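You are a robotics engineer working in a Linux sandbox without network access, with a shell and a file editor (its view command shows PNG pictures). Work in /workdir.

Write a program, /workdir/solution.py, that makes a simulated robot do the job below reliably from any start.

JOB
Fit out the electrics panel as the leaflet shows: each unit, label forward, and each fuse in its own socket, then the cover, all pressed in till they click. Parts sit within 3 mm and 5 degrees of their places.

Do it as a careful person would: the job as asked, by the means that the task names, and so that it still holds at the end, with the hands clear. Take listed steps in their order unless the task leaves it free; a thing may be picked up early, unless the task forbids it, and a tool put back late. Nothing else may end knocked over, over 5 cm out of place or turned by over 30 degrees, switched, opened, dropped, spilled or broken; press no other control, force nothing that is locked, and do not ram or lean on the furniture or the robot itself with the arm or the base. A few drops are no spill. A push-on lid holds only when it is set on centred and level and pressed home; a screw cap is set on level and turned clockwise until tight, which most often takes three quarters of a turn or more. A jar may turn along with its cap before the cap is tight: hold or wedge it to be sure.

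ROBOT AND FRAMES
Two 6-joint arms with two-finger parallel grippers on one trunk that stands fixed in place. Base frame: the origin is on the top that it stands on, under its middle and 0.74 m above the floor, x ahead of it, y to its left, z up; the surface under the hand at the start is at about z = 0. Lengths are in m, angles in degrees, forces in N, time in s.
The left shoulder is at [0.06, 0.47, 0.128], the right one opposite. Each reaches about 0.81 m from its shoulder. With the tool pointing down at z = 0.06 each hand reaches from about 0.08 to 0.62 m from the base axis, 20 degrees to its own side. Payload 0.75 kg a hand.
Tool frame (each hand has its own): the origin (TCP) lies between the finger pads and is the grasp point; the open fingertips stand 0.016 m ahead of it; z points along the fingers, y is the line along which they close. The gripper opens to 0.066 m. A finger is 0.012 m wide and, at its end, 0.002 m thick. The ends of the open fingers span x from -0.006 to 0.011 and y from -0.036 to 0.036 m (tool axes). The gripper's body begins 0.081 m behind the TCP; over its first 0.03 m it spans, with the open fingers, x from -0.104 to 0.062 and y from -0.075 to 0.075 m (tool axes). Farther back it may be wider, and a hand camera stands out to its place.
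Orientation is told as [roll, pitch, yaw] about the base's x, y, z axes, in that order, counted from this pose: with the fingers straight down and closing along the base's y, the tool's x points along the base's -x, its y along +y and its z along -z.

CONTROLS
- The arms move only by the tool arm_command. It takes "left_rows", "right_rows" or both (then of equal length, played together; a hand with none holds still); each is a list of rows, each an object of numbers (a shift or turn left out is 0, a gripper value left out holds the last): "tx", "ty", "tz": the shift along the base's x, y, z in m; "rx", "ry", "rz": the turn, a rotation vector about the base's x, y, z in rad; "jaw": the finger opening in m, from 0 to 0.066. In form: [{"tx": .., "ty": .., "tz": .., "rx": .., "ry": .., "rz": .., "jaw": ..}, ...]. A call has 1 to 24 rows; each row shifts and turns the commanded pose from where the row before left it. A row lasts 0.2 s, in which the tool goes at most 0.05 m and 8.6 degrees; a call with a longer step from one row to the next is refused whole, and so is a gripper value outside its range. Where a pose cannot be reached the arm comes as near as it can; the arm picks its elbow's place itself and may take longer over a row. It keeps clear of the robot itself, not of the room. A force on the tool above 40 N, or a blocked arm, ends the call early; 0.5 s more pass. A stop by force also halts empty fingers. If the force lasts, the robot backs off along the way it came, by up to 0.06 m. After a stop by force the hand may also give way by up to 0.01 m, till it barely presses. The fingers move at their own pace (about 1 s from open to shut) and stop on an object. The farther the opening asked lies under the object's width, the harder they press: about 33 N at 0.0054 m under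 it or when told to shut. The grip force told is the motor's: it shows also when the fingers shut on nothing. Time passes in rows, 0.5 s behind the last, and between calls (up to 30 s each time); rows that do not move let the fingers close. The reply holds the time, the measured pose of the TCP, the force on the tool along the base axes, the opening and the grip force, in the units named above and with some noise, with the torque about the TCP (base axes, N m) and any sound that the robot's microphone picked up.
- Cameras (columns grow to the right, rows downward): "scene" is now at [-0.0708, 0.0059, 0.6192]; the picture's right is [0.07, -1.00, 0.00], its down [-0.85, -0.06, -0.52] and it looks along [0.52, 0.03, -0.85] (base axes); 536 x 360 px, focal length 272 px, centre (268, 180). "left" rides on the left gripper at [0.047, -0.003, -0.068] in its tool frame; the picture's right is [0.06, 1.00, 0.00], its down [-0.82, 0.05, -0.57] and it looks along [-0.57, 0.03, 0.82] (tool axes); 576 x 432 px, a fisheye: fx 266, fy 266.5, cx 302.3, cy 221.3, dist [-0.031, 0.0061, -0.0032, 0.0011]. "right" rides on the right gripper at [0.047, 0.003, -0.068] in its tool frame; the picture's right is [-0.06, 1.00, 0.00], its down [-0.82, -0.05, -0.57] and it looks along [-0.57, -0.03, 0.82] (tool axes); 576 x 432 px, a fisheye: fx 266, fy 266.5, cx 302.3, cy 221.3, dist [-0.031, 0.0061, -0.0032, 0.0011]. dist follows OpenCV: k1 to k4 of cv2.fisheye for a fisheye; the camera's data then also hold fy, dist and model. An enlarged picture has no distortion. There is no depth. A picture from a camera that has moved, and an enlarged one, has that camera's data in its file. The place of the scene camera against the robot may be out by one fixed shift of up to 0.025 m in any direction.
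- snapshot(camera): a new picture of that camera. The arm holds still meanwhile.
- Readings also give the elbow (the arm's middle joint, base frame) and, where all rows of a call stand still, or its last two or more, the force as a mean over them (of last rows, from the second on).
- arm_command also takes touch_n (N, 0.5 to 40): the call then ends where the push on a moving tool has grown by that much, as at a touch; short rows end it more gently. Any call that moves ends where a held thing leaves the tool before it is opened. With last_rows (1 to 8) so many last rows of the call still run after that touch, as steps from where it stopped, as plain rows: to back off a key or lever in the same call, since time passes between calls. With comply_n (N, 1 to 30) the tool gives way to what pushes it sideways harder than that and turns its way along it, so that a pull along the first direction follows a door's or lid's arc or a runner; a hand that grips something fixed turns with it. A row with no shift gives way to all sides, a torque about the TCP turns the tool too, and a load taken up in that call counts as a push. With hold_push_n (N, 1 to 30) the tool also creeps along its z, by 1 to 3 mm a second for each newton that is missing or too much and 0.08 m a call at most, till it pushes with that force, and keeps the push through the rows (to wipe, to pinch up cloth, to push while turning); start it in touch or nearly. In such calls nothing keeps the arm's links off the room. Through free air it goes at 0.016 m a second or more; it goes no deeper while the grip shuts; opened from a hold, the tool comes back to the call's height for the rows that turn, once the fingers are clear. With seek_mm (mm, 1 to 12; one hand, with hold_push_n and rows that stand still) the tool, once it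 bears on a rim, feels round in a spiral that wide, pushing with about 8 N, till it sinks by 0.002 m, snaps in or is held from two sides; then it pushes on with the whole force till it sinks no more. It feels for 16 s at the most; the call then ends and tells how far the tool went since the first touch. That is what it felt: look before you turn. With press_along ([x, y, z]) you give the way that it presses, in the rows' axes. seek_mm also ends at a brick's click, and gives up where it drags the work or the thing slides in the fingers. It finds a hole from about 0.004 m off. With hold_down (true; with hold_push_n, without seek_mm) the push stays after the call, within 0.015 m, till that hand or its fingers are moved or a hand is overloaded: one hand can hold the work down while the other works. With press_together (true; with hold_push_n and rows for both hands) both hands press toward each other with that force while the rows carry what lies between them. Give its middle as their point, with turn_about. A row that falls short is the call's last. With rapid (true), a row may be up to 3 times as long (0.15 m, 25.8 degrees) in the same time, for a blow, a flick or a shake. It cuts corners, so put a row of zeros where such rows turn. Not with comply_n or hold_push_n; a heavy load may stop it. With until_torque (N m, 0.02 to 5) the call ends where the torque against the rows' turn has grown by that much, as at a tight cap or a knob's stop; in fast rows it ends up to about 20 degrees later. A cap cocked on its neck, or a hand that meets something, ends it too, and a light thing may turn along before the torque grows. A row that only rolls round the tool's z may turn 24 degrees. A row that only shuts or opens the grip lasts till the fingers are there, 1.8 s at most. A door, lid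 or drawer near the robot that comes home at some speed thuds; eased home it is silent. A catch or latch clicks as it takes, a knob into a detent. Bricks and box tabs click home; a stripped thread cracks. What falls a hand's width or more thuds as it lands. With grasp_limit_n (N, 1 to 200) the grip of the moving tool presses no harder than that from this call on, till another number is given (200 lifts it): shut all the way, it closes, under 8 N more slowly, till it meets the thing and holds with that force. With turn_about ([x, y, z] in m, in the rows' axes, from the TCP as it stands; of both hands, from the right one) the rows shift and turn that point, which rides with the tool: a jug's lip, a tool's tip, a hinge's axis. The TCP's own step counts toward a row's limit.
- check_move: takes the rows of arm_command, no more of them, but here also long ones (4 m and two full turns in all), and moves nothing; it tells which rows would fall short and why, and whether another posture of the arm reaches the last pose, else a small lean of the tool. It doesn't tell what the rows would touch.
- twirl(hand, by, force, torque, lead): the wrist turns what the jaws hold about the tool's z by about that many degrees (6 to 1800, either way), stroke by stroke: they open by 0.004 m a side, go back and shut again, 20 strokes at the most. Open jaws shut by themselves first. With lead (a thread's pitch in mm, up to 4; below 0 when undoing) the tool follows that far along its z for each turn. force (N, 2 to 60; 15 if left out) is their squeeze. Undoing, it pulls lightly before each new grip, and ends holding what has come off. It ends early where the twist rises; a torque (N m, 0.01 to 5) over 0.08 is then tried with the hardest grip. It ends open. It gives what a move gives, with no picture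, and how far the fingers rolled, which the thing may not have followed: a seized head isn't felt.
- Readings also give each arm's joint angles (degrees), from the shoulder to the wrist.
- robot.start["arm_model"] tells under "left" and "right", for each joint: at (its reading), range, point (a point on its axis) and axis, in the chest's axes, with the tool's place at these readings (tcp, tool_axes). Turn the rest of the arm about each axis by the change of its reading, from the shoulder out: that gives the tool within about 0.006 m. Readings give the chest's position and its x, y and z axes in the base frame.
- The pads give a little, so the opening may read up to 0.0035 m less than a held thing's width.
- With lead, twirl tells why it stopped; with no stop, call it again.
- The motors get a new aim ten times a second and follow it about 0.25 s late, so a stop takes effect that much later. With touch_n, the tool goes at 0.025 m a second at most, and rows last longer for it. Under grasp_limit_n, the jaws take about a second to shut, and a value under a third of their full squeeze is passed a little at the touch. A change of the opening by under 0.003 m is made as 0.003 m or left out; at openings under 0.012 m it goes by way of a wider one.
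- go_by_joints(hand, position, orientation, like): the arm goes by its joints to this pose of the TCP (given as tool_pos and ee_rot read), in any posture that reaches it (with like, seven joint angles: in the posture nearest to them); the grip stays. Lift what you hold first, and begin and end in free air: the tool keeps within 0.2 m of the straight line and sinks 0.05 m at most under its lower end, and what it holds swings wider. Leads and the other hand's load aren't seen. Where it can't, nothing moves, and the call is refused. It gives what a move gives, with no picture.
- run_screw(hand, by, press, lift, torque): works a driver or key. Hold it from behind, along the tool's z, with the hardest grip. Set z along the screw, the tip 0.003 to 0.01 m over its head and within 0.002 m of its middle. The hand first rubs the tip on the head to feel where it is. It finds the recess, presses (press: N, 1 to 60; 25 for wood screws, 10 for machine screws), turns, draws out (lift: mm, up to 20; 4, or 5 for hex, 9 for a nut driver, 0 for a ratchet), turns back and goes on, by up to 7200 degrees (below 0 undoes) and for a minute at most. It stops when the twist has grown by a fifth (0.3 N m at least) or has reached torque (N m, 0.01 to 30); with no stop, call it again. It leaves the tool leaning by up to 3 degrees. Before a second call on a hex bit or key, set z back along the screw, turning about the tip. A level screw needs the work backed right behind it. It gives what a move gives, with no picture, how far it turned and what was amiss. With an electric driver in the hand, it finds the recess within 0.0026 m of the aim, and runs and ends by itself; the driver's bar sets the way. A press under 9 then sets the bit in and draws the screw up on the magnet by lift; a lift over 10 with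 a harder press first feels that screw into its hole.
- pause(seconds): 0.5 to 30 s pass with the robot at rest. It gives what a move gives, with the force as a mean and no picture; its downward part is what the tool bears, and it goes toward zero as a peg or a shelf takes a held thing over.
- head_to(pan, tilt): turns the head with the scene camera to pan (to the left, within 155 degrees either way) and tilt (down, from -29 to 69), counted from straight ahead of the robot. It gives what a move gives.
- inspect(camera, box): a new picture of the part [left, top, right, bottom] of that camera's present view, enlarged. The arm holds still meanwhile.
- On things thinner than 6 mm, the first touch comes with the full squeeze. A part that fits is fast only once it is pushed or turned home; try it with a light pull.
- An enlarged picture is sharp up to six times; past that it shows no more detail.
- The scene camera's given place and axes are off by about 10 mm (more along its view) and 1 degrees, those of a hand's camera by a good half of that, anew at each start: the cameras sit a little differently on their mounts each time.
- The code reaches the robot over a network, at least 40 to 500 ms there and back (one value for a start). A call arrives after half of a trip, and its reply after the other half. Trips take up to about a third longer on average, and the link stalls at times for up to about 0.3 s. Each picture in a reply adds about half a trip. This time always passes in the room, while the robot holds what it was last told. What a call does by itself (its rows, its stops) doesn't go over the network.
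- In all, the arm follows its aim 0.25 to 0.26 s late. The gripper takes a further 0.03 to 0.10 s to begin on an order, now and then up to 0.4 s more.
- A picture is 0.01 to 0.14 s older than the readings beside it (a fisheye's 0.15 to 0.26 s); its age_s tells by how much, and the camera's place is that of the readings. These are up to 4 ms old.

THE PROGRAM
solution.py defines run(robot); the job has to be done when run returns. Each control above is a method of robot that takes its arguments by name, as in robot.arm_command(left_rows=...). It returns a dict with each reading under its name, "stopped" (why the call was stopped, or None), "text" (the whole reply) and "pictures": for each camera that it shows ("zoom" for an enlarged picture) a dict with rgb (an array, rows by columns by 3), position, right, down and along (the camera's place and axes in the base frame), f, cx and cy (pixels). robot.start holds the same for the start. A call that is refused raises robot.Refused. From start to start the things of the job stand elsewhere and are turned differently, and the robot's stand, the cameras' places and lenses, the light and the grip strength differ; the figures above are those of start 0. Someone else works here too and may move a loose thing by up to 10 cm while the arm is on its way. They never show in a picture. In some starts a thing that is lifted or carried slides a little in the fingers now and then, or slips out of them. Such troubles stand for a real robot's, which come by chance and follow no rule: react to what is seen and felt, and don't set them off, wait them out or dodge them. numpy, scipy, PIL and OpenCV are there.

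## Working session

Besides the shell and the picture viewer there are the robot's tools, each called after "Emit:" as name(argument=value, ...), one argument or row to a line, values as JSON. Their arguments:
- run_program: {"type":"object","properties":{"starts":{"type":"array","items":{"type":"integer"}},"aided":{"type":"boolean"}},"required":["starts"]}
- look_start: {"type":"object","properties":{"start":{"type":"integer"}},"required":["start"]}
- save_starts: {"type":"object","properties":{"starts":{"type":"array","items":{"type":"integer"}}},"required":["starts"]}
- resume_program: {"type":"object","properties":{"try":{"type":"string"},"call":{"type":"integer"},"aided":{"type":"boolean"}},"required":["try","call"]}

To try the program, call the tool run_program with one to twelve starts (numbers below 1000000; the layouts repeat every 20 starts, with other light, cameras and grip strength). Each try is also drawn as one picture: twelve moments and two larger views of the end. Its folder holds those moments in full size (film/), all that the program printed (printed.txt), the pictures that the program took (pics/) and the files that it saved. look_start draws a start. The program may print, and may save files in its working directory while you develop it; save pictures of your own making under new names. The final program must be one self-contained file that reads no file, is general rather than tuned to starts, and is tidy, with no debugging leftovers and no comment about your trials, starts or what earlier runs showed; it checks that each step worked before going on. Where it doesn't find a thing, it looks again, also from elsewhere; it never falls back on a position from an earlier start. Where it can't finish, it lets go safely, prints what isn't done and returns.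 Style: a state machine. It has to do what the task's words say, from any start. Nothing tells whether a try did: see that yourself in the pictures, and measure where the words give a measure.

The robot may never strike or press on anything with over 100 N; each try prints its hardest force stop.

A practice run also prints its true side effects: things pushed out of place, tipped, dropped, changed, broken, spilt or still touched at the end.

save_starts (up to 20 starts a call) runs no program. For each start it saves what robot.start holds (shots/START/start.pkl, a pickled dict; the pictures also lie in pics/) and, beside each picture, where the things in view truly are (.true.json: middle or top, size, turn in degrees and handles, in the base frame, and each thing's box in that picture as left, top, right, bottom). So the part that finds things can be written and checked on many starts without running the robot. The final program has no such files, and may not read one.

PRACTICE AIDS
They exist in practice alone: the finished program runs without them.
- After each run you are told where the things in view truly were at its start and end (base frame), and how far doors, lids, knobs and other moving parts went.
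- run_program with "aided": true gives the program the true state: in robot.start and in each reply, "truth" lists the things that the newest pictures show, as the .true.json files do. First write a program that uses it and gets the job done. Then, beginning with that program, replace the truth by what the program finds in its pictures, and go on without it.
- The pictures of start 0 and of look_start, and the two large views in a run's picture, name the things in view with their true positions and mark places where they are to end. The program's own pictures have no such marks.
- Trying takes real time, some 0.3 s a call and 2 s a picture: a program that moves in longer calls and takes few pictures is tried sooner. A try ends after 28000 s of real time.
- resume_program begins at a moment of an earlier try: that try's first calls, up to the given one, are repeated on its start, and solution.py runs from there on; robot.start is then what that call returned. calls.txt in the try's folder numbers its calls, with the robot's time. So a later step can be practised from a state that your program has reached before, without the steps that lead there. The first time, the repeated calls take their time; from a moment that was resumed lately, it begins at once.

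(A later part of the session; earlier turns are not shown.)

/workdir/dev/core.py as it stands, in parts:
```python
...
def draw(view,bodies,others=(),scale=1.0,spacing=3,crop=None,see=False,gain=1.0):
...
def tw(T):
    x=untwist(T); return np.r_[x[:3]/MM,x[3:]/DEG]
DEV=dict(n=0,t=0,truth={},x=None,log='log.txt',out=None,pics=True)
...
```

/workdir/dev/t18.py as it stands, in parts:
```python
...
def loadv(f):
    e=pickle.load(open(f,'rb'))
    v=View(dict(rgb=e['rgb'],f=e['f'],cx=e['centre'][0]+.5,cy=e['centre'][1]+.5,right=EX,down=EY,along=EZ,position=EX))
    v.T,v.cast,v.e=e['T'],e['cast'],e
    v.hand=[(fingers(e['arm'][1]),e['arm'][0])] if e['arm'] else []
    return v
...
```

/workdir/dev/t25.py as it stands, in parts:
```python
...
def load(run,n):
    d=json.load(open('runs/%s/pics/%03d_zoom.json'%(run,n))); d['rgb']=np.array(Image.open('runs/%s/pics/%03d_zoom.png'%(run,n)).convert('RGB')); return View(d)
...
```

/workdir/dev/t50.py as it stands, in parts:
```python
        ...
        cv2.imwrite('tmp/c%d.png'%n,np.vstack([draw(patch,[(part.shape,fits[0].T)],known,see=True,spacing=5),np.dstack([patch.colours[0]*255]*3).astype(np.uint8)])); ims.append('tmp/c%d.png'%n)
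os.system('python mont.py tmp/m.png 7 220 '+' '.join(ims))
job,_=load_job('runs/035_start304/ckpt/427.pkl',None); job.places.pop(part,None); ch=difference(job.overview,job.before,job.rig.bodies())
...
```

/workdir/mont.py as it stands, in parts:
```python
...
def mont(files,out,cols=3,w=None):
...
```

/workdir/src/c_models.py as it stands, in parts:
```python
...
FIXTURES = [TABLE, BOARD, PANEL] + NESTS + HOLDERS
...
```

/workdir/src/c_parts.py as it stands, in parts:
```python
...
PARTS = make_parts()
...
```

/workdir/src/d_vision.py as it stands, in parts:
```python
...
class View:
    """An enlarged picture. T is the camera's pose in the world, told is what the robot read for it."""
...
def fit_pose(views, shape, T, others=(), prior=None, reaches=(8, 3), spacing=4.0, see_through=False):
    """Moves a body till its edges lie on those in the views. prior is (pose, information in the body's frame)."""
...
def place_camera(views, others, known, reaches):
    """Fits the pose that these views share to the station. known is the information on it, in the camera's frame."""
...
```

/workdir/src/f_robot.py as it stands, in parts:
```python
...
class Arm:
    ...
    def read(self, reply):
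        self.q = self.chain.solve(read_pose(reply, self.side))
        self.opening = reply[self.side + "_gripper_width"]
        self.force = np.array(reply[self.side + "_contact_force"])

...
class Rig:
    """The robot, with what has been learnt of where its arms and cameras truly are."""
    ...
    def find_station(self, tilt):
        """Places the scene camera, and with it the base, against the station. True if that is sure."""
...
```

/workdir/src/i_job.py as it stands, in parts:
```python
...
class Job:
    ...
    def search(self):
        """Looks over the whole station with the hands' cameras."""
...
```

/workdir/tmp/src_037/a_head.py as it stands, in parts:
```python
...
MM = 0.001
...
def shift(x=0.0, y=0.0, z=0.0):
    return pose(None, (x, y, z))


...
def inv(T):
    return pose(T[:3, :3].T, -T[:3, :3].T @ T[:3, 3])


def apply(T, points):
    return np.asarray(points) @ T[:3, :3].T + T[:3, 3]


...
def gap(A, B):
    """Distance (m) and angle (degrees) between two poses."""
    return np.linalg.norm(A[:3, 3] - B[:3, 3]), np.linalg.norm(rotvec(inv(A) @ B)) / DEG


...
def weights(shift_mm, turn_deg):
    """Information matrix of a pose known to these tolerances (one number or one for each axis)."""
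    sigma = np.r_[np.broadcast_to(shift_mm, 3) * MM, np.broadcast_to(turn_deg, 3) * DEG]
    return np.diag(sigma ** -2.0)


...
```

Emit:
run_program(
  starts=[314,315,316,317,318,319,320],
  aided=false,
)

```text
start 314: the program ran to its end; ended at 1549 s after 872 calls; force stops 0; side effects: none; picture: runs/038_start314/film.png
truly, at the start (base frame, m): ignition unit middle [0.279, -0.192, 0.026], turned -179.0 degrees; voltage regulator middle [0.331, 0.317, 0.02], turned -83.0 degrees; starter relay middle [0.419, 0.123, 0.028], turned 8.0 degrees; flasher relay middle [0.122, -0.091, 0.015], turned -178.0 degrees; red fuse middle [0.214, -0.16, 0.029], turned -90.0 degrees; blue fuse middle [0.279, 0.165, 0.029], turned -90.0 degrees; yellow fuse middle [0.214, -0.205, 0.029], turned -90.0 degrees; fuse cover middle [0.272, 0.315, 0.023], turned -73.0 degrees; electrics panel middle [0.295, 0.0, 0.034], turned -90.0 degrees; electrics board middle [0.294, 0.0, 0.014], turned -90.0 degrees; electrics leaflet middle [0.581, -0.028, 0.133], turned -90.0 degrees
truly, at the end (base frame, m): ignition unit middle [0.324, 0.062, 0.069], turned -90.0 degrees; voltage regulator middle [0.324, -0.014, 0.067], turned -90.0 degrees; starter relay middle [0.324, -0.074, 0.061], turned -90.0 degrees; flasher relay middle [0.268, 0.068, 0.063], turned -90.0 degrees; red fuse middle [0.273, -0.01, 0.055], turned -90.0 degrees; blue fuse middle [0.273, -0.036, 0.055], turned -90.0 degrees; yellow fuse middle [0.273, -0.062, 0.055], turned -90.0 degrees; fuse cover middle [0.272, -0.036, 0.057], turned -90.0 degrees
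check: the voltage regulator doesn't sit right
check: the voltage regulator doesn't sit right
check: the voltage regulator doesn't sit right
check: the voltage regulator doesn't sit right
All parts are in.

start 315: the program ran to its end; ended at 1104 s after 517 calls; force stops 0; side effects: none; picture: runs/038_start315/film.png
truly, at the start (base frame, m): ignition unit middle [0.137, -0.039, 0.021], turned -13.0 degrees; voltage regulator middle [0.18, 0.089, 0.026], turned -129.0 degrees; starter relay middle [0.4, 0.224, 0.028], turned -148.0 degrees; flasher relay middle [0.449, -0.143, 0.015], turned -2.0 degrees; red fuse middle [0.214, -0.16, 0.029], turned -90.0 degrees; blue fuse middle [0.279, 0.165, 0.029], turned -90.0 degrees; yellow fuse middle [0.214, -0.205, 0.029], turned -90.0 degrees; fuse cover middle [0.145, 0.214, 0.024], turned 129.0 degrees; electrics panel middle [0.295, 0.0, 0.034], turned -90.0 degrees; electrics board middle [0.294, 0.0, 0.014], turned -90.0 degrees; electrics leaflet middle [0.57, 0.024, 0.133], turned -89.0 degrees
truly, at the end (base frame, m): ignition unit middle [0.324, 0.062, 0.069], turned -90.0 degrees; voltage regulator middle [0.324, -0.014, 0.067], turned -91.0 degrees; starter relay middle [0.324, -0.074, 0.061], turned -90.0 degrees; flasher relay middle [0.268, 0.068, 0.063], turned -89.0 degrees; red fuse middle [0.272, -0.01, 0.055], turned -90.0 degrees; blue fuse middle [0.272, -0.036, 0.055], turned -89.0 degrees; yellow fuse middle [0.272, -0.062, 0.055], turned -91.0 degrees; fuse cover middle [0.272, -0.036, 0.057], turned 90.0 degrees
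pick: the ignition unit isn't where it was
pick: the left arm was stopped: stopped in row 6 (left hand): the held thing left the tool; the commanded pose is now the measured one
inspect: the key of the flasher relay doesn't show
All parts are in.

start 316: the program ran to its end; ended at 1393 s after 629 calls; force stops 0; side effects: none; picture: runs/038_start316/film.png
truly, at the start (base frame, m): ignition unit middle [0.456, 0.077, 0.026], turned 124.0 degrees; voltage regulator middle [0.224, -0.016, 0.026], turned 38.0 degrees; starter relay middle [0.357, 0.317, 0.02], turned 81.0 degrees; flasher relay middle [0.179, -0.114, 0.022], turned -162.0 degrees; red fuse middle [0.264, -0.16, 0.029], turned -90.0 degrees; blue fuse middle [0.329, 0.165, 0.029], turned -90.0 degrees; yellow fuse middle [0.264, -0.205, 0.029], turned -90.0 degrees; fuse cover middle [0.447, 0.278, 0.026], turned -25.0 degrees; electrics panel middle [0.345, 0.0, 0.034], turned -90.0 degrees; electrics board middle [0.344, 0.0, 0.014], turned -90.0 degrees; electrics leaflet middle [0.616, -0.076, 0.133], turned -88.0 degrees
truly, at the end (base frame, m): ignition unit middle [0.374, 0.062, 0.069], turned -90.0 degrees; voltage regulator middle [0.374, -0.014, 0.067], turned -90.0 degrees; starter relay middle [0.374, -0.074, 0.061], turned -90.0 degrees; flasher relay middle [0.318, 0.068, 0.063], turned -90.0 degrees; red fuse middle [0.323, -0.01, 0.055], turned -90.0 degrees; blue fuse middle [0.323, -0.036, 0.055], turned -90.0 degrees; yellow fuse middle [0.323, -0.062, 0.055], turned -90.0 degrees; fuse cover middle [0.322, -0.036, 0.057], turned 90.0 degrees
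pick: something is in the way of the left hand
pick: the starter relay isn't where it seemed to be
drag: the starter relay isn't where it seemed to be
All parts are in.

start 317: the program ran to its end; ended at 842 s after 457 calls; force stops 0; side effects: none; picture: runs/038_start317/film.png
truly, at the start (base frame, m): ignition unit middle [0.143, -0.092, 0.023], turned -119.0 degrees; voltage regulator middle [0.175, 0.022, 0.026], turned -176.0 degrees; starter relay middle [0.463, 0.21, 0.02], turned 5.0 degrees; flasher relay middle [0.394, -0.265, 0.029], turned 34.0 degrees; red fuse middle [0.214, -0.16, 0.029], turned -90.0 degrees; blue fuse middle [0.279, 0.165, 0.029], turned -90.0 degrees; yellow fuse middle [0.214, -0.205, 0.029], turned -90.0 degrees; fuse cover middle [0.211, 0.247, 0.026], turned 66.0 degrees; electrics panel middle [0.295, 0.0, 0.034], turned -90.0 degrees; electrics board middle [0.294, 0.0, 0.014], turned -90.0 degrees; electrics leaflet middle [0.576, 0.018, 0.133], turned -91.0 degrees
truly, at the end (base frame, m): ignition unit middle [0.324, 0.062, 0.069], turned -90.0 degrees; voltage regulator middle [0.324, -0.014, 0.067], turned -90.0 degrees; starter relay middle [0.324, -0.074, 0.061], turned -90.0 degrees; flasher relay middle [0.268, 0.068, 0.063], turned -90.0 degrees; red fuse middle [0.273, -0.01, 0.055], turned -90.0 degrees; blue fuse middle [0.273, -0.036, 0.055], turned -90.0 degrees; yellow fuse middle [0.273, -0.062, 0.055], turned -90.0 degrees; fuse cover middle [0.272, -0.036, 0.057], turned 90.0 degrees
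All parts are in.

start 318: the program ran to its end; ended at 2329 s after 1308 calls; force stops 3, the hardest at 41 N; side effects: none; picture: runs/038_start318/film.png
truly, at the start (base frame, m): ignition unit middle [0.169, -0.29, 0.026], turned 13.0 degrees; voltage regulator middle [0.168, 0.04, 0.026], turned 153.0 degrees; starter relay middle [0.29, 0.282, 0.028], turned 10.0 degrees; flasher relay middle [0.096, -0.153, 0.015], turned -175.0 degrees; red fuse middle [0.214, -0.16, 0.029], turned -90.0 degrees; blue fuse middle [0.279, 0.165, 0.029], turned -90.0 degrees; yellow fuse middle [0.214, -0.205, 0.029], turned -90.0 degrees; fuse cover middle [0.169, 0.161, 0.026], turned -86.0 degrees; electrics panel middle [0.295, 0.0, 0.034], turned -90.0 degrees; electrics board middle [0.294, 0.0, 0.014], turned -90.0 degrees; electrics leaflet middle [0.557, -0.109, 0.133], turned -89.0 degrees
truly, at the end (base frame, m): ignition unit middle [0.325, 0.063, 0.069], turned -90.0 degrees; voltage regulator middle [0.325, -0.013, 0.067], turned -90.0 degrees; starter relay middle [0.324, -0.073, 0.061], turned -90.0 degrees; flasher relay middle [0.269, 0.069, 0.063], turned -90.0 degrees; red fuse middle [0.273, -0.009, 0.055], turned -90.0 degrees; blue fuse middle [0.273, -0.035, 0.055], turned -90.0 degrees; yellow fuse middle [0.273, -0.061, 0.055], turned -90.0 degrees; fuse cover middle [0.273, -0.035, 0.057], turned -90.0 degrees
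press: the right arm was stopped: stopped in row 1 (right hand): the force on the tool passed its limit at 40 N (the readings are from after the stop); the commanded pose is now the measured one
check: the voltage regulator doesn't sit right
press: the right arm was stopped: stopped in row 1 (right hand): the force on the tool passed its limit at 40 N (the readings are from after the stop); the commanded pose is now the measured one
check: the voltage regulator doesn't sit right
check: the voltage regulator doesn't sit right
check: the voltage regulator doesn't sit right
press: the right arm was stopped: stopped in row 1 (right hand): the force on the tool passed its limit at 41 N (the readings are from after the stop); the commanded pose is now the measured one
check: the voltage regulator doesn't sit right
insert: the voltage regulator missed its socket
insert: the voltage regulator missed its socket
inspect: the key of the voltage regulator doesn't show
inspect: the key of the voltage regulator doesn't show
check: the voltage regulator doesn't sit right
check: the voltage regulator doesn't sit right
All parts are in.

start 319: the program ran to its end; ended at 922 s after 450 calls; force stops 0; side effects: none; picture: runs/038_start319/film.png
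truly, at the start (base frame, m): ignition unit middle [0.463, -0.144, 0.026], turned 166.0 degrees; voltage regulator middle [0.217, 0.055, 0.026], turned 131.0 degrees; starter relay middle [0.46, -0.027, 0.028], turned 173.0 degrees; flasher relay middle [0.225, -0.1, 0.029], turned -50.0 degrees; red fuse middle [0.264, -0.16, 0.029], turned -90.0 degrees; blue fuse middle [0.329, 0.165, 0.029], turned -90.0 degrees; yellow fuse middle [0.264, -0.205, 0.029], turned -90.0 degrees; fuse cover middle [0.212, 0.172, 0.026], turned -99.0 degrees; electrics panel middle [0.345, 0.0, 0.034], turned -90.0 degrees; electrics board middle [0.344, 0.0, 0.014], turned -90.0 degrees; electrics leaflet middle [0.625, -0.009, 0.133], turned -89.0 degrees
truly, at the end (base frame, m): ignition unit middle [0.374, 0.062, 0.069], turned -90.0 degrees; voltage regulator middle [0.374, -0.014, 0.067], turned -90.0 degrees; starter relay middle [0.374, -0.073, 0.061], turned -89.0 degrees; flasher relay middle [0.318, 0.068, 0.063], turned -90.0 degrees; red fuse middle [0.323, -0.01, 0.055], turned -90.0 degrees; blue fuse middle [0.323, -0.036, 0.055], turned -90.0 degrees; yellow fuse middle [0.323, -0.062, 0.055], turned -89.0 degrees; fuse cover middle [0.322, -0.036, 0.057], turned -90.0 degrees
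All parts are in.

start 320: the program ran to its end; ended at 949 s after 469 calls; force stops 0; side effects: none; picture: runs/038_start320/film.png
truly, at the start (base frame, m): ignition unit middle [0.422, -0.261, 0.026], turned 123.0 degrees; voltage regulator middle [0.215, -0.098, 0.026], turned 97.0 degrees; starter relay middle [0.207, 0.067, 0.028], turned -159.0 degrees; flasher relay middle [0.282, -0.262, 0.029], turned 155.0 degrees; red fuse middle [0.264, -0.16, 0.029], turned -90.0 degrees; blue fuse middle [0.329, 0.165, 0.029], turned -90.0 degrees; yellow fuse middle [0.264, -0.205, 0.029], turned -90.0 degrees; fuse cover middle [0.241, 0.252, 0.026], turned -76.0 degrees; electrics panel middle [0.345, 0.0, 0.034], turned -90.0 degrees
truly, at the end (base frame, m): ignition unit middle [0.374, 0.062, 0.069], turned -90.0 degrees; voltage regulator middle [0.374, -0.014, 0.067], turned -90.0 degrees; starter relay middle [0.373, -0.074, 0.061], turned -90.0 degrees; flasher relay middle [0.318, 0.068, 0.063], turned -90.0 degrees; red fuse middle [0.322, -0.01, 0.055], turned -89.0 degrees; blue fuse middle [0.323, -0.036, 0.055], turned -90.0 degrees; yellow fuse middle [0.322, -0.062, 0.055], turned -90.0 degrees; fuse cover middle [0.322, -0.036, 0.057], turned -90.0 degrees
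All parts are in.
```

```bash
cd /workdir; ls runs/038_start318/pics | head -20; cat runs/038_start318/pics/005_zoom.json 2>/dev/null | head -40; cat dev/t18.py | head -30; cat mont.py
```

```text
000_left.json
000_left.png
000_right.json
000_right.png
000_scene.json
000_scene.png
005_zoom.json
005_zoom.png
006_zoom.json
006_zoom.png
010_zoom.json
010_zoom.png
012_zoom.json
012_zoom.png
013_zoom.json
013_zoom.png
017_zoom.json
017_zoom.png
020_zoom.json
020_zoom.png
{"position": [-0.0573, -0.0001, 0.6333], "right": [-0.0013, -1.0, 0.0], "down": [-0.7664, 0.001, -0.6423], "along": [0.6423, -0.0008, -0.7664], "f": 233.8, "cx": 268.0, "cy": 180.0, "age_s": 0.019}from core import *
def loadv(f):
    e=pickle.load(open(f,'rb'))
    v=View(dict(rgb=e['rgb'],f=e['f'],cx=e['centre'][0]+.5,cy=e['centre'][1]+.5,right=EX,down=EY,along=EZ,position=EX))
    v.T,v.cast,v.e=e['T'],e['cast'],e
    v.hand=[(fingers(e['arm'][1]),e['arm'][0])] if e['arm'] else []
    return v
if __name__=='__main__':
  DEV['out']=sys.stdout
  part=PARTS[4]
  for n in (595,597,608,619):
    v=loadv('runs/014_start0/dbg/%d_look.pkl'%n); t=time.time()
    fits=search_part(part,v,apply(STANDS[0],part.middle),FIXTURES+v.hand,[STANDS[0]])
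    print(n,time.time()-t)
    for f in fits[:4]: print('   %.2f %.2f'%(f.merit,f.score),tw(inv(STANDS[0])@nearest_twin(part,f.T,STANDS[0])))
import sys,cv2,numpy as np
def mont(files,out,cols=3,w=None):
    ims=[cv2.imread(f) if isinstance(f,str) else f for f in files]
    H=max(i.shape[0] for i in ims); W=max(i.shape[1] for i in ims)
    if w: H=int(H*w/W); W=w
    o=[]
    for f,i in zip(files,ims):
        s=min(H/i.shape[0],W/i.shape[1]); 
        i=cv2.resize(i,None,fx=s,fy=s,interpolation=cv2.INTER_AREA if s<1 else cv2.INTER_CUBIC)
        c=np.zeros((H,W,3),np.uint8); c[:i.shape[0],:i.shape[1]]=i[:H,:W]
        if isinstance(f,str): cv2.putText(c,f.split('/')[-1],(3,14),0,0.5,(0,255,255),1)
        o.append(c)
    while len(o)%cols: o.append(np.zeros((H,W,3),np.uint8))
    cv2.imwrite(out,np.vstack([np.hstack(o[k:k+cols]) for k in range(0,len(o),cols)]))
if __name__=='__main__':
    mont(sys.argv[4:],sys.argv[1],int(sys.argv[2]),int(sys.argv[3]) or None)
```

```bash
cd /workdir; export OMP_NUM_THREADS=1 OPENBLAS_NUM_THREADS=1; cat > dev/t52.py <<'E'
# list the scene pictures of the check kind in unaided runs
import glob,json,sys,numpy as np,collections
for d in sys.argv[1:]:
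    L=[(f,json.load(open(f))) for f in sorted(glob.glob(d+'/pics/*_zoom.json'),key=lambda f:int(f.split('/')[-1].split('_')[0]))]
    p0=np.array(L[0][1]['position'])
    S=[(int(f.split('/')[-1].split('_')[0]),round(j['f']),round(j['cx']),round(j['cy'])) for f,j in L if np.linalg.norm(np.array(j['position'])-p0)<0.01]
    c=collections.Counter(s[1:] for s in S)
    print(d,[(k,[s[0] for s in S if s[1:]==k]) for k,n in c.most_common(3)])
E
python dev/t52.py runs/037_start310 runs/038_start314 runs/038_start318; tail -2 runs/038_start318/calls.txt;  ls runs/038_start318/pics | wc -l
```

```text
runs/037_start310 [((1476, 285, -37), [139, 208, 237, 264, 315, 341, 480, 554, 586, 617, 649, 699]), ((369, 273, 117), [50, 140, 265, 342, 411, 481, 555, 587, 618, 650]), ((1640, 690, -116), [64, 588])]
runs/038_start314 [((1468, 315, -62), [142, 230, 259, 288, 341, 367, 394, 441, 468, 497, 546, 575, 600, 654, 726, 795, 827, 861, 892, 934]), ((365, 284, 106), [50, 143, 289, 395, 498, 601, 655, 727, 796, 828, 862, 893]), ((1553, 280, 5), [290, 396, 499, 602])]
runs/038_start318 [((1402, 274, -1), [140, 214, 239, 268, 318, 347, 379, 429, 456, 483, 532, 559, 588, 638, 663, 691, 766, 842, 878, 914, 947, 1095, 1123, 1151, 1198, 1226, 1251, 1301, 1330, 1378]), ((359, 268, 95), [50, 141, 269, 380, 484, 589, 692, 767, 843, 879, 915, 948, 1049, 1152, 1252, 1331]), ((1402, 242, 74), [270, 381, 485, 590, 695, 1153, 1253])]
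1307 2329.1 s arm_command
1308 2329.3 s inspect
572
```

```bash
cd /workdir; export OMP_NUM_THREADS=1 OPENBLAS_NUM_THREADS=1; cat > dev/t53.py <<'E'
# redo the check fits on pictures of unaided runs
from core import *
import json,io,glob
DEV['out']=io.StringIO()
def pic(d,n,cam='zoom'):
    j=json.load(open('%s/pics/%03d_%s.json'%(d,n,cam))); j['rgb']=cv2.imread('%s/pics/%03d_%s.png'%(d,n,cam))[:,:,::-1]; return j
def scene_pose(d):
    class R:
        start=dict(pictures=dict(scene=pic(d,0,'scene'))); k=[5,6]
        def head_to(s,**a): return {}
        def inspect(s,**a): return dict(pictures=dict(zoom=pic(d,s.k.pop(0))))
    rig=Rig.__new__(Rig); rig.robot=R(); rig.find_station(50); return rig.scene_pose
def check(view,part,placed):
    known=FIXTURES+[(p.shape,p.seat) for p in placed if p is not part]
    view.T=place_camera([view],[(p.shape,p.seat) for p in placed+[part]],weights(3,0.3),(8,4,2)).T
    prior=(part.seat,weights((0.5,0.5,8),2))
    return known,[fit_pose([view],part.shape,part.seat@shift(z=z),known,prior,(6,3,2),3.0,part.clear) for z in np.arange(0,part.travel+0.002,0.003)]
CASES={'runs/037_start310':[208,237,264,315],'runs/038_start314':[230,259,288,341,367,394,441,654],'runs/038_start318':[214,239,268,318,347,379,429,766]}
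if __name__=='__main__':
  ims=[]
  for d,ns in CASES.items():
    T=scene_pose(d)
    for n in ns:
        v=View(pic(d,n)); v.T=T; part=PARTS[1]
        known,fits=check(v,part,PARTS[:1]); f=max(fits,key=lambda f:f.score)
        print(d[-3:],n,['%.2f/%.1f'%(f.score,(f.T-part.seat)[2,3]/MM) for f in fits],tw(inv(part.seat)@f.T))
        im=draw(v,[(part.shape,f.T)],known,scale=2,spacing=4,crop=(apply(part.seat,part.middle),130),gain=1.4); cv2.putText(im,'%s %d'%(d[-3:],n),(3,14),0,.5,(0,255,255),1); ims.append(im)
  mont(ims,'tmp/m.png',5)
E
python dev/t53.py
```

```text
310 208 ['0.70/-3.4', '0.71/-3.3', '0.41/1.6', '0.33/6.6', '0.36/5.9'] [ 0.12 -0.04 -3.32  0.    2.12 -0.11]
310 237 ['0.69/-3.3', '0.71/-3.3', '0.42/1.4', '0.33/5.9', '0.37/5.6'] [ 0.14 -0.05 -3.29 -0.02  2.08 -0.12]
310 264 ['0.70/-3.5', '0.71/-3.4', '0.41/1.4', '0.33/5.7', '0.35/5.7'] [ 0.16 -0.05 -3.37 -0.03  2.11 -0.1 ]
310 315 ['0.70/-3.1', '0.70/-3.1', '0.41/1.4', '0.34/6.5', '0.34/5.5'] [ 0.19 -0.07 -3.09 -0.05  1.88 -0.14]
314 230 ['0.69/-3.7', '0.69/-3.7', '0.40/1.0', '0.33/6.5', '0.34/5.6'] [ 0.11  0.02 -3.75  0.04  2.44  0.05]
314 259 ['0.68/-3.5', '0.68/-3.5', '0.39/1.4', '0.33/6.3', '0.35/5.3'] [ 0.19 -0.01 -3.48 -0.01  2.15  0.09]
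314 288 ['0.69/-3.7', '0.70/-3.6', '0.39/1.1', '0.33/7.0', '0.35/5.4'] [ 0.12 -0.05 -3.6  -0.06  2.31  0.04]
314 341 ['0.68/-3.7', '0.68/-3.6', '0.39/1.3', '0.33/6.8', '0.34/5.4'] [ 0.16 -0.02 -3.67 -0.02  2.33  0.03]
314 367 ['0.70/-3.8', '0.70/-3.7', '0.40/0.9', '0.33/6.3', '0.35/5.3'] [ 0.12 -0.05 -3.77 -0.05  2.46  0.08]
314 394 ['0.68/-3.5', '0.68/-3.3', '0.39/1.2', '0.33/6.7', '0.35/5.5'] [ 0.27 -0.09 -3.28 -0.09  1.92  0.02]
314 441 ['0.69/-3.5', '0.69/-3.6', '0.40/1.4', '0.34/6.8', '0.34/5.5'] [ 0.16 -0.   -3.58  0.01  2.27  0.1 ]
314 654 ['0.68/-2.4', '0.68/-3.0', '0.39/1.4', '0.35/6.9', '0.34/5.1'] [ 0.47 -0.09 -2.37 -0.1   0.98 -0.11]
318 214 ['0.71/-3.5', '0.72/-3.4', '0.43/1.2', '0.38/4.4', '0.36/5.1'] [ 0.11  0.1  -3.38  0.12  2.27 -0.03]
318 239 ['0.71/-3.3', '0.71/-3.0', '0.43/2.2', '0.41/3.2', '0.35/5.6'] [ 0.17  0.07 -3.    0.08  1.9  -0.01]
318 268 ['0.71/-3.6', '0.71/-3.6', '0.41/2.1', '0.35/5.7', '0.37/5.8'] [ 0.03  0.03 -3.59  0.06  2.49 -0.06]
318 318 ['0.72/-3.5', '0.72/-3.4', '0.43/2.2', '0.37/5.6', '0.37/5.6'] [ 0.1   0.05 -3.36  0.07  2.24 -0.06]
318 347 ['0.70/-3.6', '0.71/-3.6', '0.41/2.6', '0.36/5.3', '0.36/5.3'] [ 0.04  0.02 -3.57  0.02  2.47 -0.11]
318 379 ['0.70/-3.8', '0.71/-3.7', '0.41/2.4', '0.38/4.9', '0.35/6.3'] [ 0.04  0.04 -3.66  0.04  2.53 -0.12]
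318 429 ['0.71/-3.5', '0.72/-3.5', '0.42/2.8', '0.36/7.2', '0.35/5.5'] [ 0.    0.02 -3.54  0.02  2.48 -0.09]
318 766 ['0.71/-3.5', '0.71/-3.5', '0.41/2.1', '0.36/7.1', '0.37/5.4'] [ 0.1   0.05 -3.5   0.03  2.35 -0.27]
```

View /workdir/tmp/m.png

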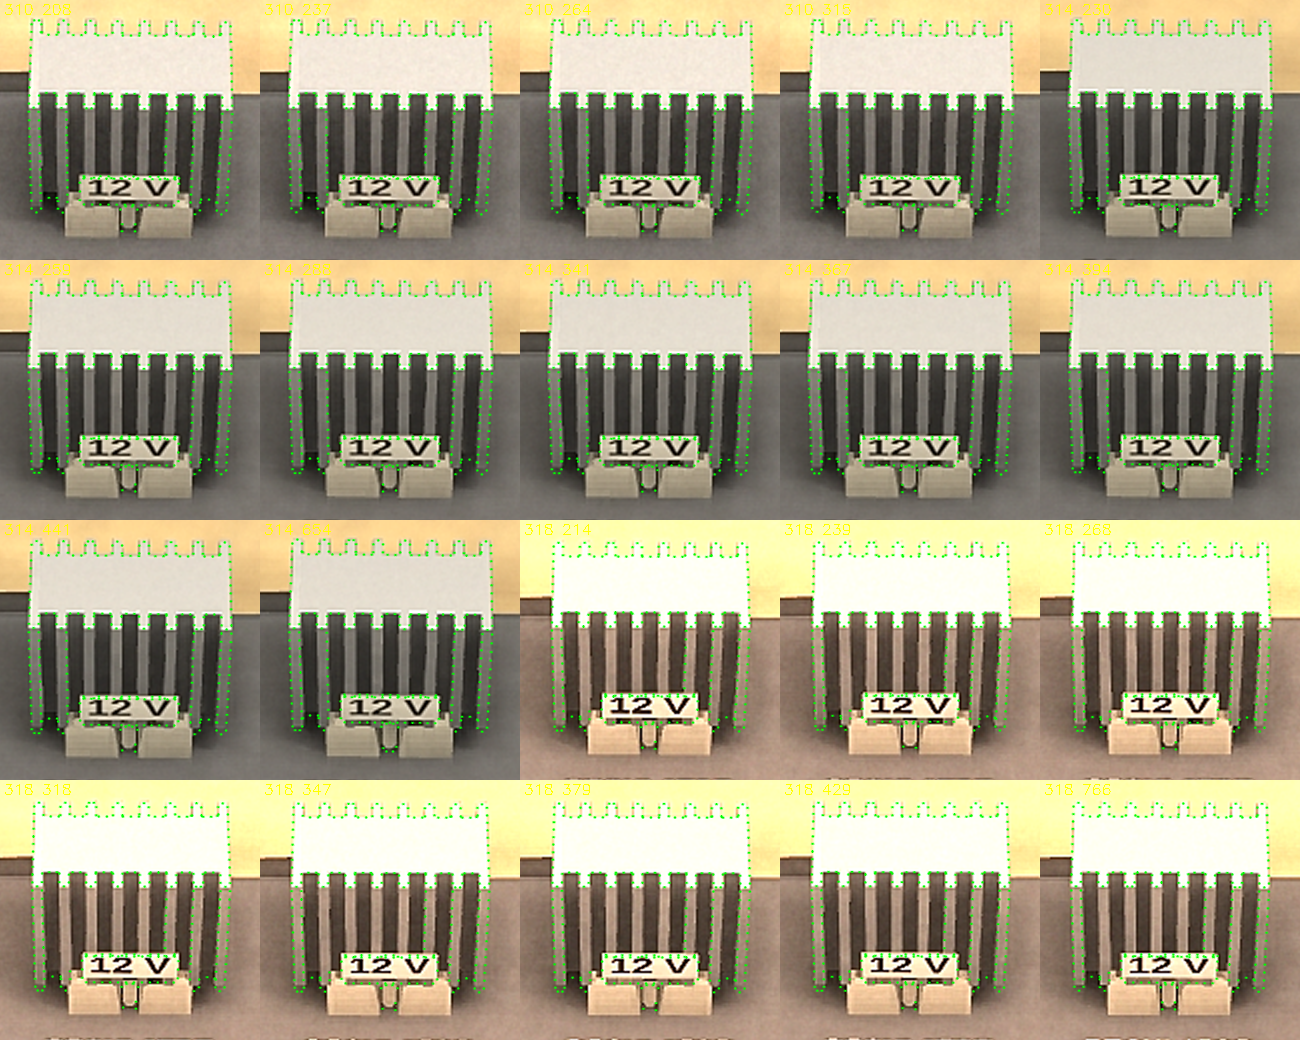

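```bash
cd /workdir; export OMP_NUM_THREADS=1 OPENBLAS_NUM_THREADS=1; cat > dev/t54.py <<'E'
import glob,re,collections,numpy as np
np.set_printoptions(precision=2,suppress=True,linewidth=200)
D=collections.defaultdict(list)
for f in sorted(glob.glob('runs/02[5-9]_start*/log.txt')+glob.glob('runs/03[0-6]_start*/log.txt')):
    L=open(f).read().split('\n')
    for k,l in enumerate(L):
        m=re.match(r' *\d+ check (\w+ \w+) ([\d.]+) ([\d.]+) \[(.*)\]',l)
        if m:
            t=re.search(r'true-seat \[(.*)\]',L[k+1]); t=[float(x) for x in t.group(1).split()] if t else [np.nan]*3
            D[m.group(1)].append([float(m.group(2))]+[float(x) for x in m.group(4).split()]+t)
for k,v in D.items():
    v=np.array(v); ok=v[~(np.abs(v[:,9])>1.1)]
    print(k,len(ok),'score min %.2f'%ok[:,0].min(),'mean',ok[:,1:7].mean(0),'\n     z',np.percentile(ok[:,3],[0,5,50,95,100]),'ry',np.percentile(ok[:,5],[0,5,50,95,100]), 'not seated:',v[np.abs(v[:,9])>1.1][:,[0,3,5,9]])
E
python dev/t54.py
```

```text
ignition unit 63 score min 0.49 mean [ 0.52  0.22 -0.48  0.19  0.57  0.26] 
     z [-1.3  -1.16 -0.69  0.32  0.36] ry [0.24 0.37 0.44 0.91 1.03] not seated: []
voltage regulator 58 score min 0.63 mean [ 0.42  0.06 -0.68  0.04 -0.13 -0.09] 
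     z [-2.18 -1.42 -0.67  0.01  0.81] ry [-0.62 -0.53 -0.14  0.27  0.95] not seated: [[ 0.59 -3.27 -0.36 12.  ]
 [ 0.56 -3.16 -0.24 12.  ]
 [ 0.56 -2.61 -0.41 12.  ]]
starter relay 52 score min 0.66 mean [-0.01 -0.21 -0.66 -0.03  0.6  -0.1 ] 
     z [-1.41 -1.37 -0.81  0.68  0.75] ry [-0.51 -0.09  0.65  1.25  1.83] not seated: []
flasher relay 46 score min 0.60 mean [ 0.04  0.09  0.42  0.09 -0.31  0.03] 
     z [0.   0.12 0.42 0.76 0.89] ry [-1.52 -0.92 -0.42  0.64  1.21] not seated: []
red fuse 47 score min 0.20 mean [-0.01  0.04  0.68  0.09  0.04 -0.2 ] 
     z [-0.88  0.19  0.75  0.97  1.92] ry [-0.21 -0.12  0.03  0.29  0.38] not seated: [[ 0.68 -3.14 -0.1   2.75]
 [ 0.08  1.18 -0.21  6.75]
 [ 0.09  9.96  0.04  6.75]
 [ 0.09  7.59  0.02  6.75]]
blue fuse 46 score min 0.03 mean [ 0.02 -0.01  0.37 -0.25  0.27 -0.74] 
     z [-0.72 -0.29  0.47  0.74  1.5 ] ry [-0.15  0.03  0.28  0.48  0.58] not seated: [[0.12 4.58 0.14 3.75]
 [0.59 2.34 0.22 2.75]]
yellow fuse 40 score min 0.32 mean [-0.   -0.02  0.49 -0.01  0.23 -0.54] 
     z [-0.95  0.03  0.53  0.87  1.  ] ry [-0.12 -0.01  0.23  0.41  0.53] not seated: [[ 0.72  2.43  0.43  2.75]
 [ 0.59  1.5  -0.99  1.75]]
fuse cover 28 score min 0.71 mean [ 0.    0.01 -0.33  0.02 -0.25  0.1 ] 
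     z [-1.32 -0.84 -0.28  0.1   0.37] ry [-1.3  -0.79 -0.36  0.68  1.08] not seated: [[ 0.7   7.26  5.55  5.  ]
 [ 0.65 -2.77  7.27  5.  ]
 [ 0.66 -1.35  2.87  5.  ]]
```

```bash
cd /workdir; export OMP_NUM_THREADS=1 OPENBLAS_NUM_THREADS=1; grep -H -A1 "check voltage" runs/02[5-9]_start*/log.txt runs/03[0-6]_start*/log.txt | grep -B1 "true-seat \[.* 12\]" | cut -c1-170; grep -H "check voltage" runs/03[0-6]_start*/log.txt | cut -c1-120 | tail -22; cat > dev/t55.py <<'E'
from t53 import *
ims=[]
for d,n in (('runs/037_start310',208),('runs/038_start318',214),('runs/037_start309',None),('runs/037_start307',None)):
    T=scene_pose(d)
    if n is None:
        import collections
        L=[(int(f.split('/')[-1].split('_')[0]),json.load(open(f))) for f in sorted(glob.glob(d+'/pics/*_zoom.json'))]
        c=collections.Counter((j['f'],j['cx'],j['cy']) for _,j in L if 1300<j['f']<1550 and abs(j['position'][2]-L[0][1]['position'][2])<.01).most_common(1)[0][0]
        n=[k for k,j in L if (j['f'],j['cx'],j['cy'])==c][1]
    v=View(pic(d,n)); v.T=T; part=PARTS[1]
    known,fits=check(v,part,PARTS[:1]); f=max(fits,key=lambda f:f.score)
    print(d,n,v.T[:3,3]/MM,f.score,tw(inv(part.seat)@f.T))
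    for P in (part.seat,f.T):
        im=draw(v,[(part.shape,P)],known,scale=4,spacing=3,crop=(apply(part.seat,part.middle),240),gain=1.2); ims.append(im)
mont(ims[::2]+ims[1::2],'tmp/m.png',4,400)
E
python dev/t55.py
```

```text
runs/027_start14/log.txt:338 check voltage regulator 0.59 277.60 [0.33 1.72 -3.27 -0.69 -0.36 -0.72]
runs/027_start14/log.txt-338    truth  voltage regulator est-true [2.60 0.04 -15] tilt 0.8/180 yaw -0.7/-90 true-seat [-2.42 2.00 12]
--
runs/027_start14/log.txt:362 check voltage regulator 0.56 260.20 [0.15 1.55 -3.16 -0.84 -0.24 -0.81]
runs/027_start14/log.txt-362    truth  voltage regulator est-true [2.47 -0.07 -15] tilt 0.9/180 yaw -0.8/-90 true-seat [-2.42 2.00 12]
--
runs/027_start14/log.txt:390 check voltage regulator 0.56 262.20 [0.13 1.54 -2.61 -0.92 -0.41 -1.10]
runs/027_start14/log.txt-390    truth  voltage regulator est-true [2.37 -0.04 -15] tilt 1.0/180 yaw -1.1/-91 true-seat [-2.42 2.00 12]
runs/030_start1/log.txt:184 check voltage regulator 0.64 280.00 [0.51 0.04 -1.56 0.07 0.19 -0.12]
runs/030_start11/log.txt:226 check voltage regulator 0.66 278.40 [0.45 0.06 -1.40 0.04 0.27 -0.05]
runs/030_start13/log.txt:185 check voltage regulator 0.65 234.00 [0.42 0.10 -0.63 0.11 -0.18 -0.18]
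runs/030_start16/log.txt:204 check voltage regulator 0.67 242.60 [0.40 0.11 -0.30 0.03 -0.38 -0.05]
runs/030_start2/log.txt:213 check voltage regulator 0.64 254.80 [0.27 0.09 -0.29 0.07 -0.34 -0.61]
runs/030_start4/log.txt:204 check voltage regulator 0.65 244.40 [0.42 0.10 -0.84 0.11 -0.12 -0.44]
runs/030_start8/log.txt:312 check voltage regulator 0.66 248.60 [0.36 0.08 -0.35 0.08 -0.35 -0.19]
runs/031_start300/log.txt:187 check voltage regulator 0.74 211.20 [0.31 0.16 -0.30 0.13 -0.25 -0.05]
runs/031_start301/log.txt:222 check voltage regulator 0.71 235.40 [0.34 0.14 -1.65 0.15 0.44 -0.22]
runs/031_start302/log.txt:193 check voltage regulator 0.72 224.80 [0.32 0.00 -0.56 -0.02 -0.15 -0.16]
runs/031_start303/log.txt:200 check voltage regulator 0.71 264.80 [0.35 0.12 -2.18 0.16 0.95 -0.07]
runs/031_start304/log.txt:158 check voltage regulator 0.70 283.60 [0.44 0.06 -1.05 0.01 -0.00 -0.43]
runs/031_start305/log.txt:167 check voltage regulator 0.74 225.60 [0.32 0.08 -0.39 0.07 -0.24 -0.34]
runs/031_start306/log.txt:198 check voltage regulator 0.71 258.60 [0.39 0.08 -0.42 0.08 -0.37 -0.06]
runs/037_start310 208 [-340.99  -10.31  621.8 ] 0.7101219365196767 [ 0.12 -0.04 -3.32  0.    2.12 -0.11]
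runs/038_start318 214 [-341.23   -8.88  602.45] 0.7184025633120047 [ 0.11  0.1  -3.38  0.12  2.27 -0.03]
runs/037_start309 222 [-354.28    0.75  638.8 ] 0.7046376908607761 [ 0.38  0.06 -1.1   0.03  0.11 -0.21]
runs/037_start307 217 [-359.1     0.26  617.52] 0.716921935365342 [ 0.47  0.07 -0.68  0.01 -0.23 -0.08]
```

View /workdir/tmp/m.png

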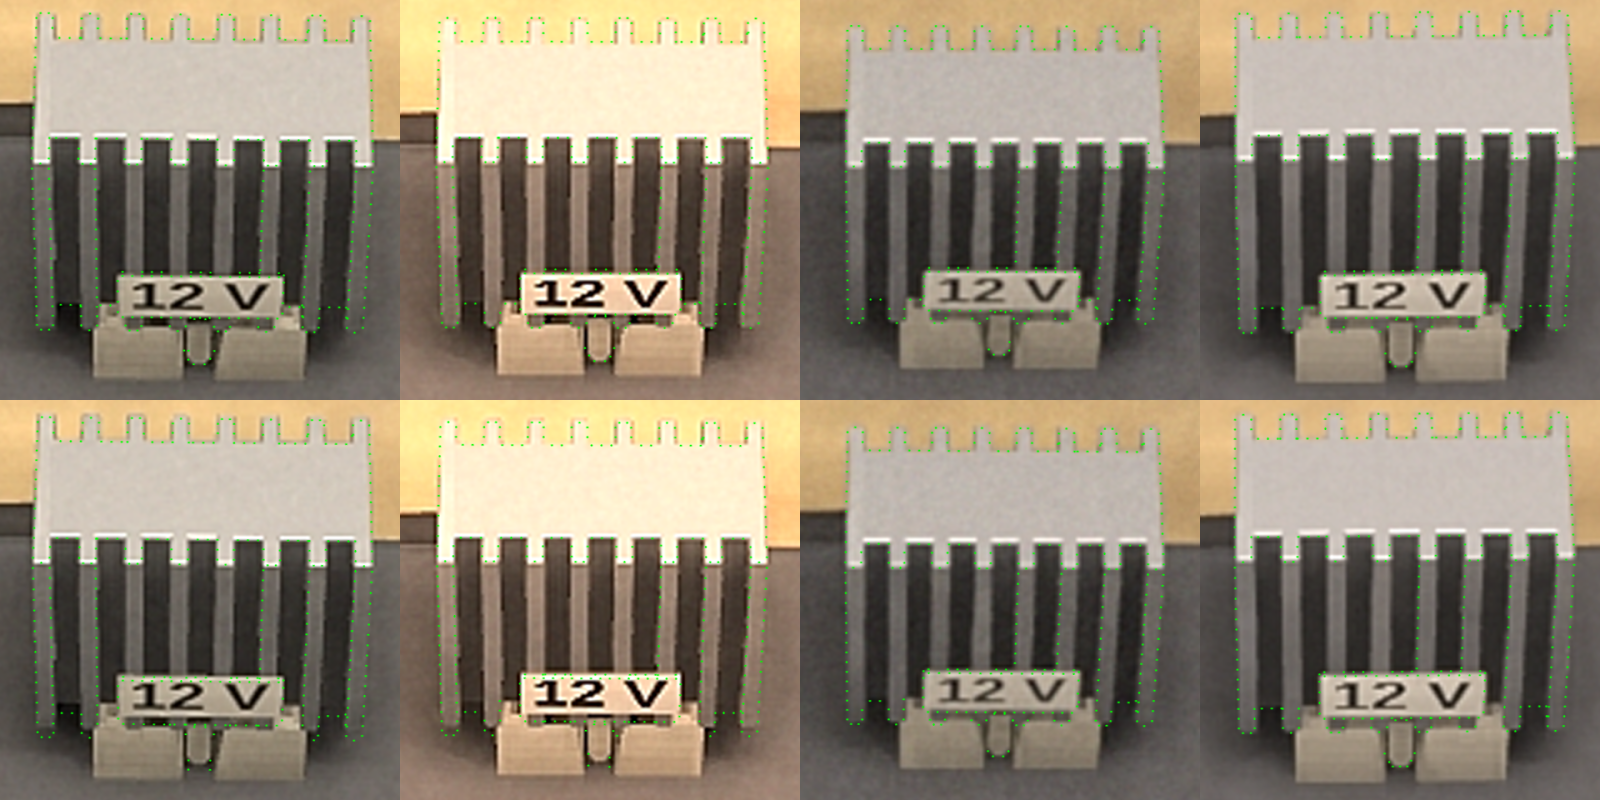

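```bash
cd /workdir; export OMP_NUM_THREADS=1 OPENBLAS_NUM_THREADS=1; cat > dev/t56.py <<'E'
# check fits with different priors, on logged and unaided pictures
from t53 import *
from t18 import loadv
from multiprocessing import Pool
import re,collections
cv2.setNumThreads(1)
PRI=[weights((0.5,0.5,8),2),weights((0.5,0.5,8),(0.5,0.5,2)),weights((0.3,0.3,8),(0.2,0.2,2))]
def cases():
    out=[]
    for f in sorted(glob.glob('runs/02[5-9]_start*/log.txt')+glob.glob('runs/03[0-6]_start*/log.txt')):
        L=open(f).read().split('\n')
        for k,l in enumerate(L):
            m=re.match(r' *(\d+) check (\w+ \w+) ',l)
            t=m and re.search(r'tilt \S+/(\d+).*true-seat \[(.*)\]',L[k+1])
            if t: out.append((f[:-7]+'dbg/%03d_check.pkl'%int(m.group(1)),[p.name for p in PARTS].index(m.group(2)),float(t.group(2).split()[2]),int(t.group(1))))
    for d,ns in CASES.items(): out+=[((d,n),1,0,0) for n in ns[::3]]
    return out
def one(c):
    f,k,z,tilt=c; part=PARTS[k]; known=FIXTURES+[(p.shape,p.seat) for p in PARTS[:k]]
    if isinstance(f,str):
        if not os.path.exists(f): return None
        v=loadv(f)
    else:
        v=View(pic(*f)); v.T=scene_pose(f[0]); check(v,part,PARTS[:1])
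    r=[]
    for P in PRI:
        fit=max((fit_pose([v],part.shape,part.seat@shift(z=h),known,(part.seat,P),(6,3,2),3.0,part.clear) for h in np.arange(0,part.travel+0.002,0.003)),key=lambda f:f.score)
        r.append([fit.score,(fit.T-part.seat)[2,3]/MM,gap(fit.T,part.seat)[1]])
    return c,np.array(r)
if __name__=='__main__':
    with Pool(2) as Pl: R=[r for r in Pl.map(one,cases(),4) if r]
    pickle.dump(R,open('tmp/checks.pkl','wb'))
    for k,p in enumerate(PARTS):
        a=np.array([r for c,r in R if c[1]==k and abs(c[2])<1.1 and c[3]<3])
        print(p.name,len(a),*['| score %s z %s'%(np.percentile(a[:,j,0],[0,5]),np.percentile(a[:,j,1],[0,50,100])) for j in range(len(PRI))])
    for c,r in R:
        if abs(c[2])>=1.1 or c[3]>=3: print(c[0][5:],PARTS[c[1]].name,c[2:],r.ravel())
E
time python dev/t56.py
```

```text
ignition unit 62 | score [0.58 0.59] z [-1.5  -0.82  0.14] | score [0.57 0.58] z [-1.24 -0.66  0.29] | score [0.56 0.56] z [-0.25  0.04  0.66]
voltage regulator 65 | score [0.68 0.69] z [-3.75 -0.99  0.04] | score [0.67 0.68] z [-1.9  -0.91 -0.27] | score [0.66 0.67] z [-0.93 -0.58 -0.09]
starter relay 52 | score [0.66 0.67] z [-1.41 -0.81  0.75] | score [0.65 0.66] z [-1.05 -0.58  0.93] | score [0.66 0.67] z [-0.9  -0.53  0.98]
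flasher relay 45 | score [0.6  0.68] z [-0.    0.42  0.89] | score [0.6  0.67] z [-0.1   0.16  1.  ] | score [0.6  0.66] z [-0.45  0.08  1.36]
red fuse 45 | score [0.2  0.39] z [-0.27  0.75  1.01] | score [0.2  0.43] z [-0.26  0.73  1.04] | score [0.2  0.43] z [-0.27  0.71  1.02]
blue fuse 44 | score [0.13 0.17] z [-0.72  0.45  1.5 ] | score [0.13 0.17] z [-0.56  0.56  1.78] | score [0.13 0.17] z [-0.46  0.59  1.64]
yellow fuse 39 | score [0.32 0.41] z [-0.95  0.53  1.  ] | score [0.32 0.41] z [-0.95  0.67  1.06] | score [0.32 0.41] z [-0.93  0.68  1.02]
fuse cover 28 | score [0.71 0.71] z [-1.13 -0.26  0.37] | score [0.69 0.7 ] z [-1.04 -0.36  0.23] | score [0.66 0.68] z [-0.81 -0.28  0.06]
026_start13/dbg/355_check.pkl red fuse (2.75, 15) [ 0.68 -3.14  1.28  0.7  -3.29  1.03  0.65 -3.32  0.98]
026_start13/dbg/369_check.pkl red fuse (-0.25, 3) [ 0.78 -0.88  2.21  0.78 -0.91  2.13  0.78 -0.84  2.07]
026_start2/dbg/119_check.pkl ignition unit (1.1, 0) [0.78 0.21 0.6  0.77 0.46 0.39 0.76 1.04 0.16]
026_start8/dbg/221_check.pkl voltage regulator (1.1, 0) [0.75 0.96 0.6  0.74 0.6  0.33 0.73 0.74 0.22]
027_start14/dbg/338_check.pkl voltage regulator (12.0, 180) [ 0.57 -2.91  1.34  0.6  -3.53  0.78  0.33 -3.18  0.23]
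027_start14/dbg/362_check.pkl voltage regulator (12.0, 180) [ 0.56 -2.89  1.38  0.59 -3.66  0.89  0.31 -3.17  0.32]
027_start14/dbg/390_check.pkl voltage regulator (12.0, 180) [ 0.55 -2.67  1.6   0.6  -3.38  1.1   0.32 -2.92  0.66]
027_start14/dbg/614_check.pkl flasher relay (1.1, 3) [0.74 0.69 2.61 0.71 0.79 1.94 0.56 0.97 0.85]
027_start14/dbg/674_check.pkl red fuse (0.75, 3) [0.6  1.92 1.32 0.58 1.99 0.93 0.61 1.68 0.95]
029_start12/dbg/317_check.pkl blue fuse (3.75, 30) [0.12 4.58 2.71 0.16 4.33 1.09 0.14 4.43 1.32]
029_start12/dbg/340_check.pkl blue fuse (-0.25, 90) [0.03 0.67 2.53 0.03 0.75 0.09 0.02 0.76 0.06]
029_start12/dbg/366_check.pkl blue fuse (-0.25, 90) [0.03 0.67 2.58 0.03 0.74 0.11 0.02 0.75 0.03]
029_start12/dbg/572_check.pkl blue fuse (2.75, 2) [0.59 2.34 1.32 0.58 2.5  0.91 0.58 2.29 0.75]
029_start18/dbg/242_check.pkl red fuse (6.75, 180) [0.08 1.18 2.63 0.09 8.27 1.24 0.08 8.47 2.  ]
029_start18/dbg/266_check.pkl red fuse (6.75, 180) [0.09 9.96 2.03 0.1  9.35 1.69 0.09 7.75 1.86]
029_start18/dbg/290_check.pkl red fuse (6.75, 180) [0.09 7.59 2.85 0.09 7.75 1.47 0.07 8.12 3.64]
029_start18/dbg/537_check.pkl yellow fuse (2.75, 2) [0.72 2.43 2.05 0.7  2.43 0.75 0.67 2.32 0.34]
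029_start6/dbg/249_check.pkl yellow fuse (1.75, 4) [0.59 1.5  1.66 0.59 1.08 0.51 0.58 0.85 0.2 ]
029_start6/dbg/267_check.pkl yellow fuse (0.75, 3) [0.73 0.04 1.06 0.72 0.1  0.4  0.71 0.12 0.22]
031_start302/dbg/498_check.pkl fuse cover (5.0, 7) [ 0.7   7.26  5.56  0.56 -0.13  1.48  0.54  1.15  0.68]
031_start302/dbg/527_check.pkl fuse cover (5.0, 7) [ 0.65 -2.77  7.29  0.56  5.91  0.73  0.54  5.52  0.44]
031_start302/dbg/556_check.pkl fuse cover (5.0, 9) [ 0.66 -1.35  2.91  0.58 -0.48  1.15  0.54 -0.13  0.37]
real	1m35.708s
user	2m44.278s
sys	0m16.927s
```

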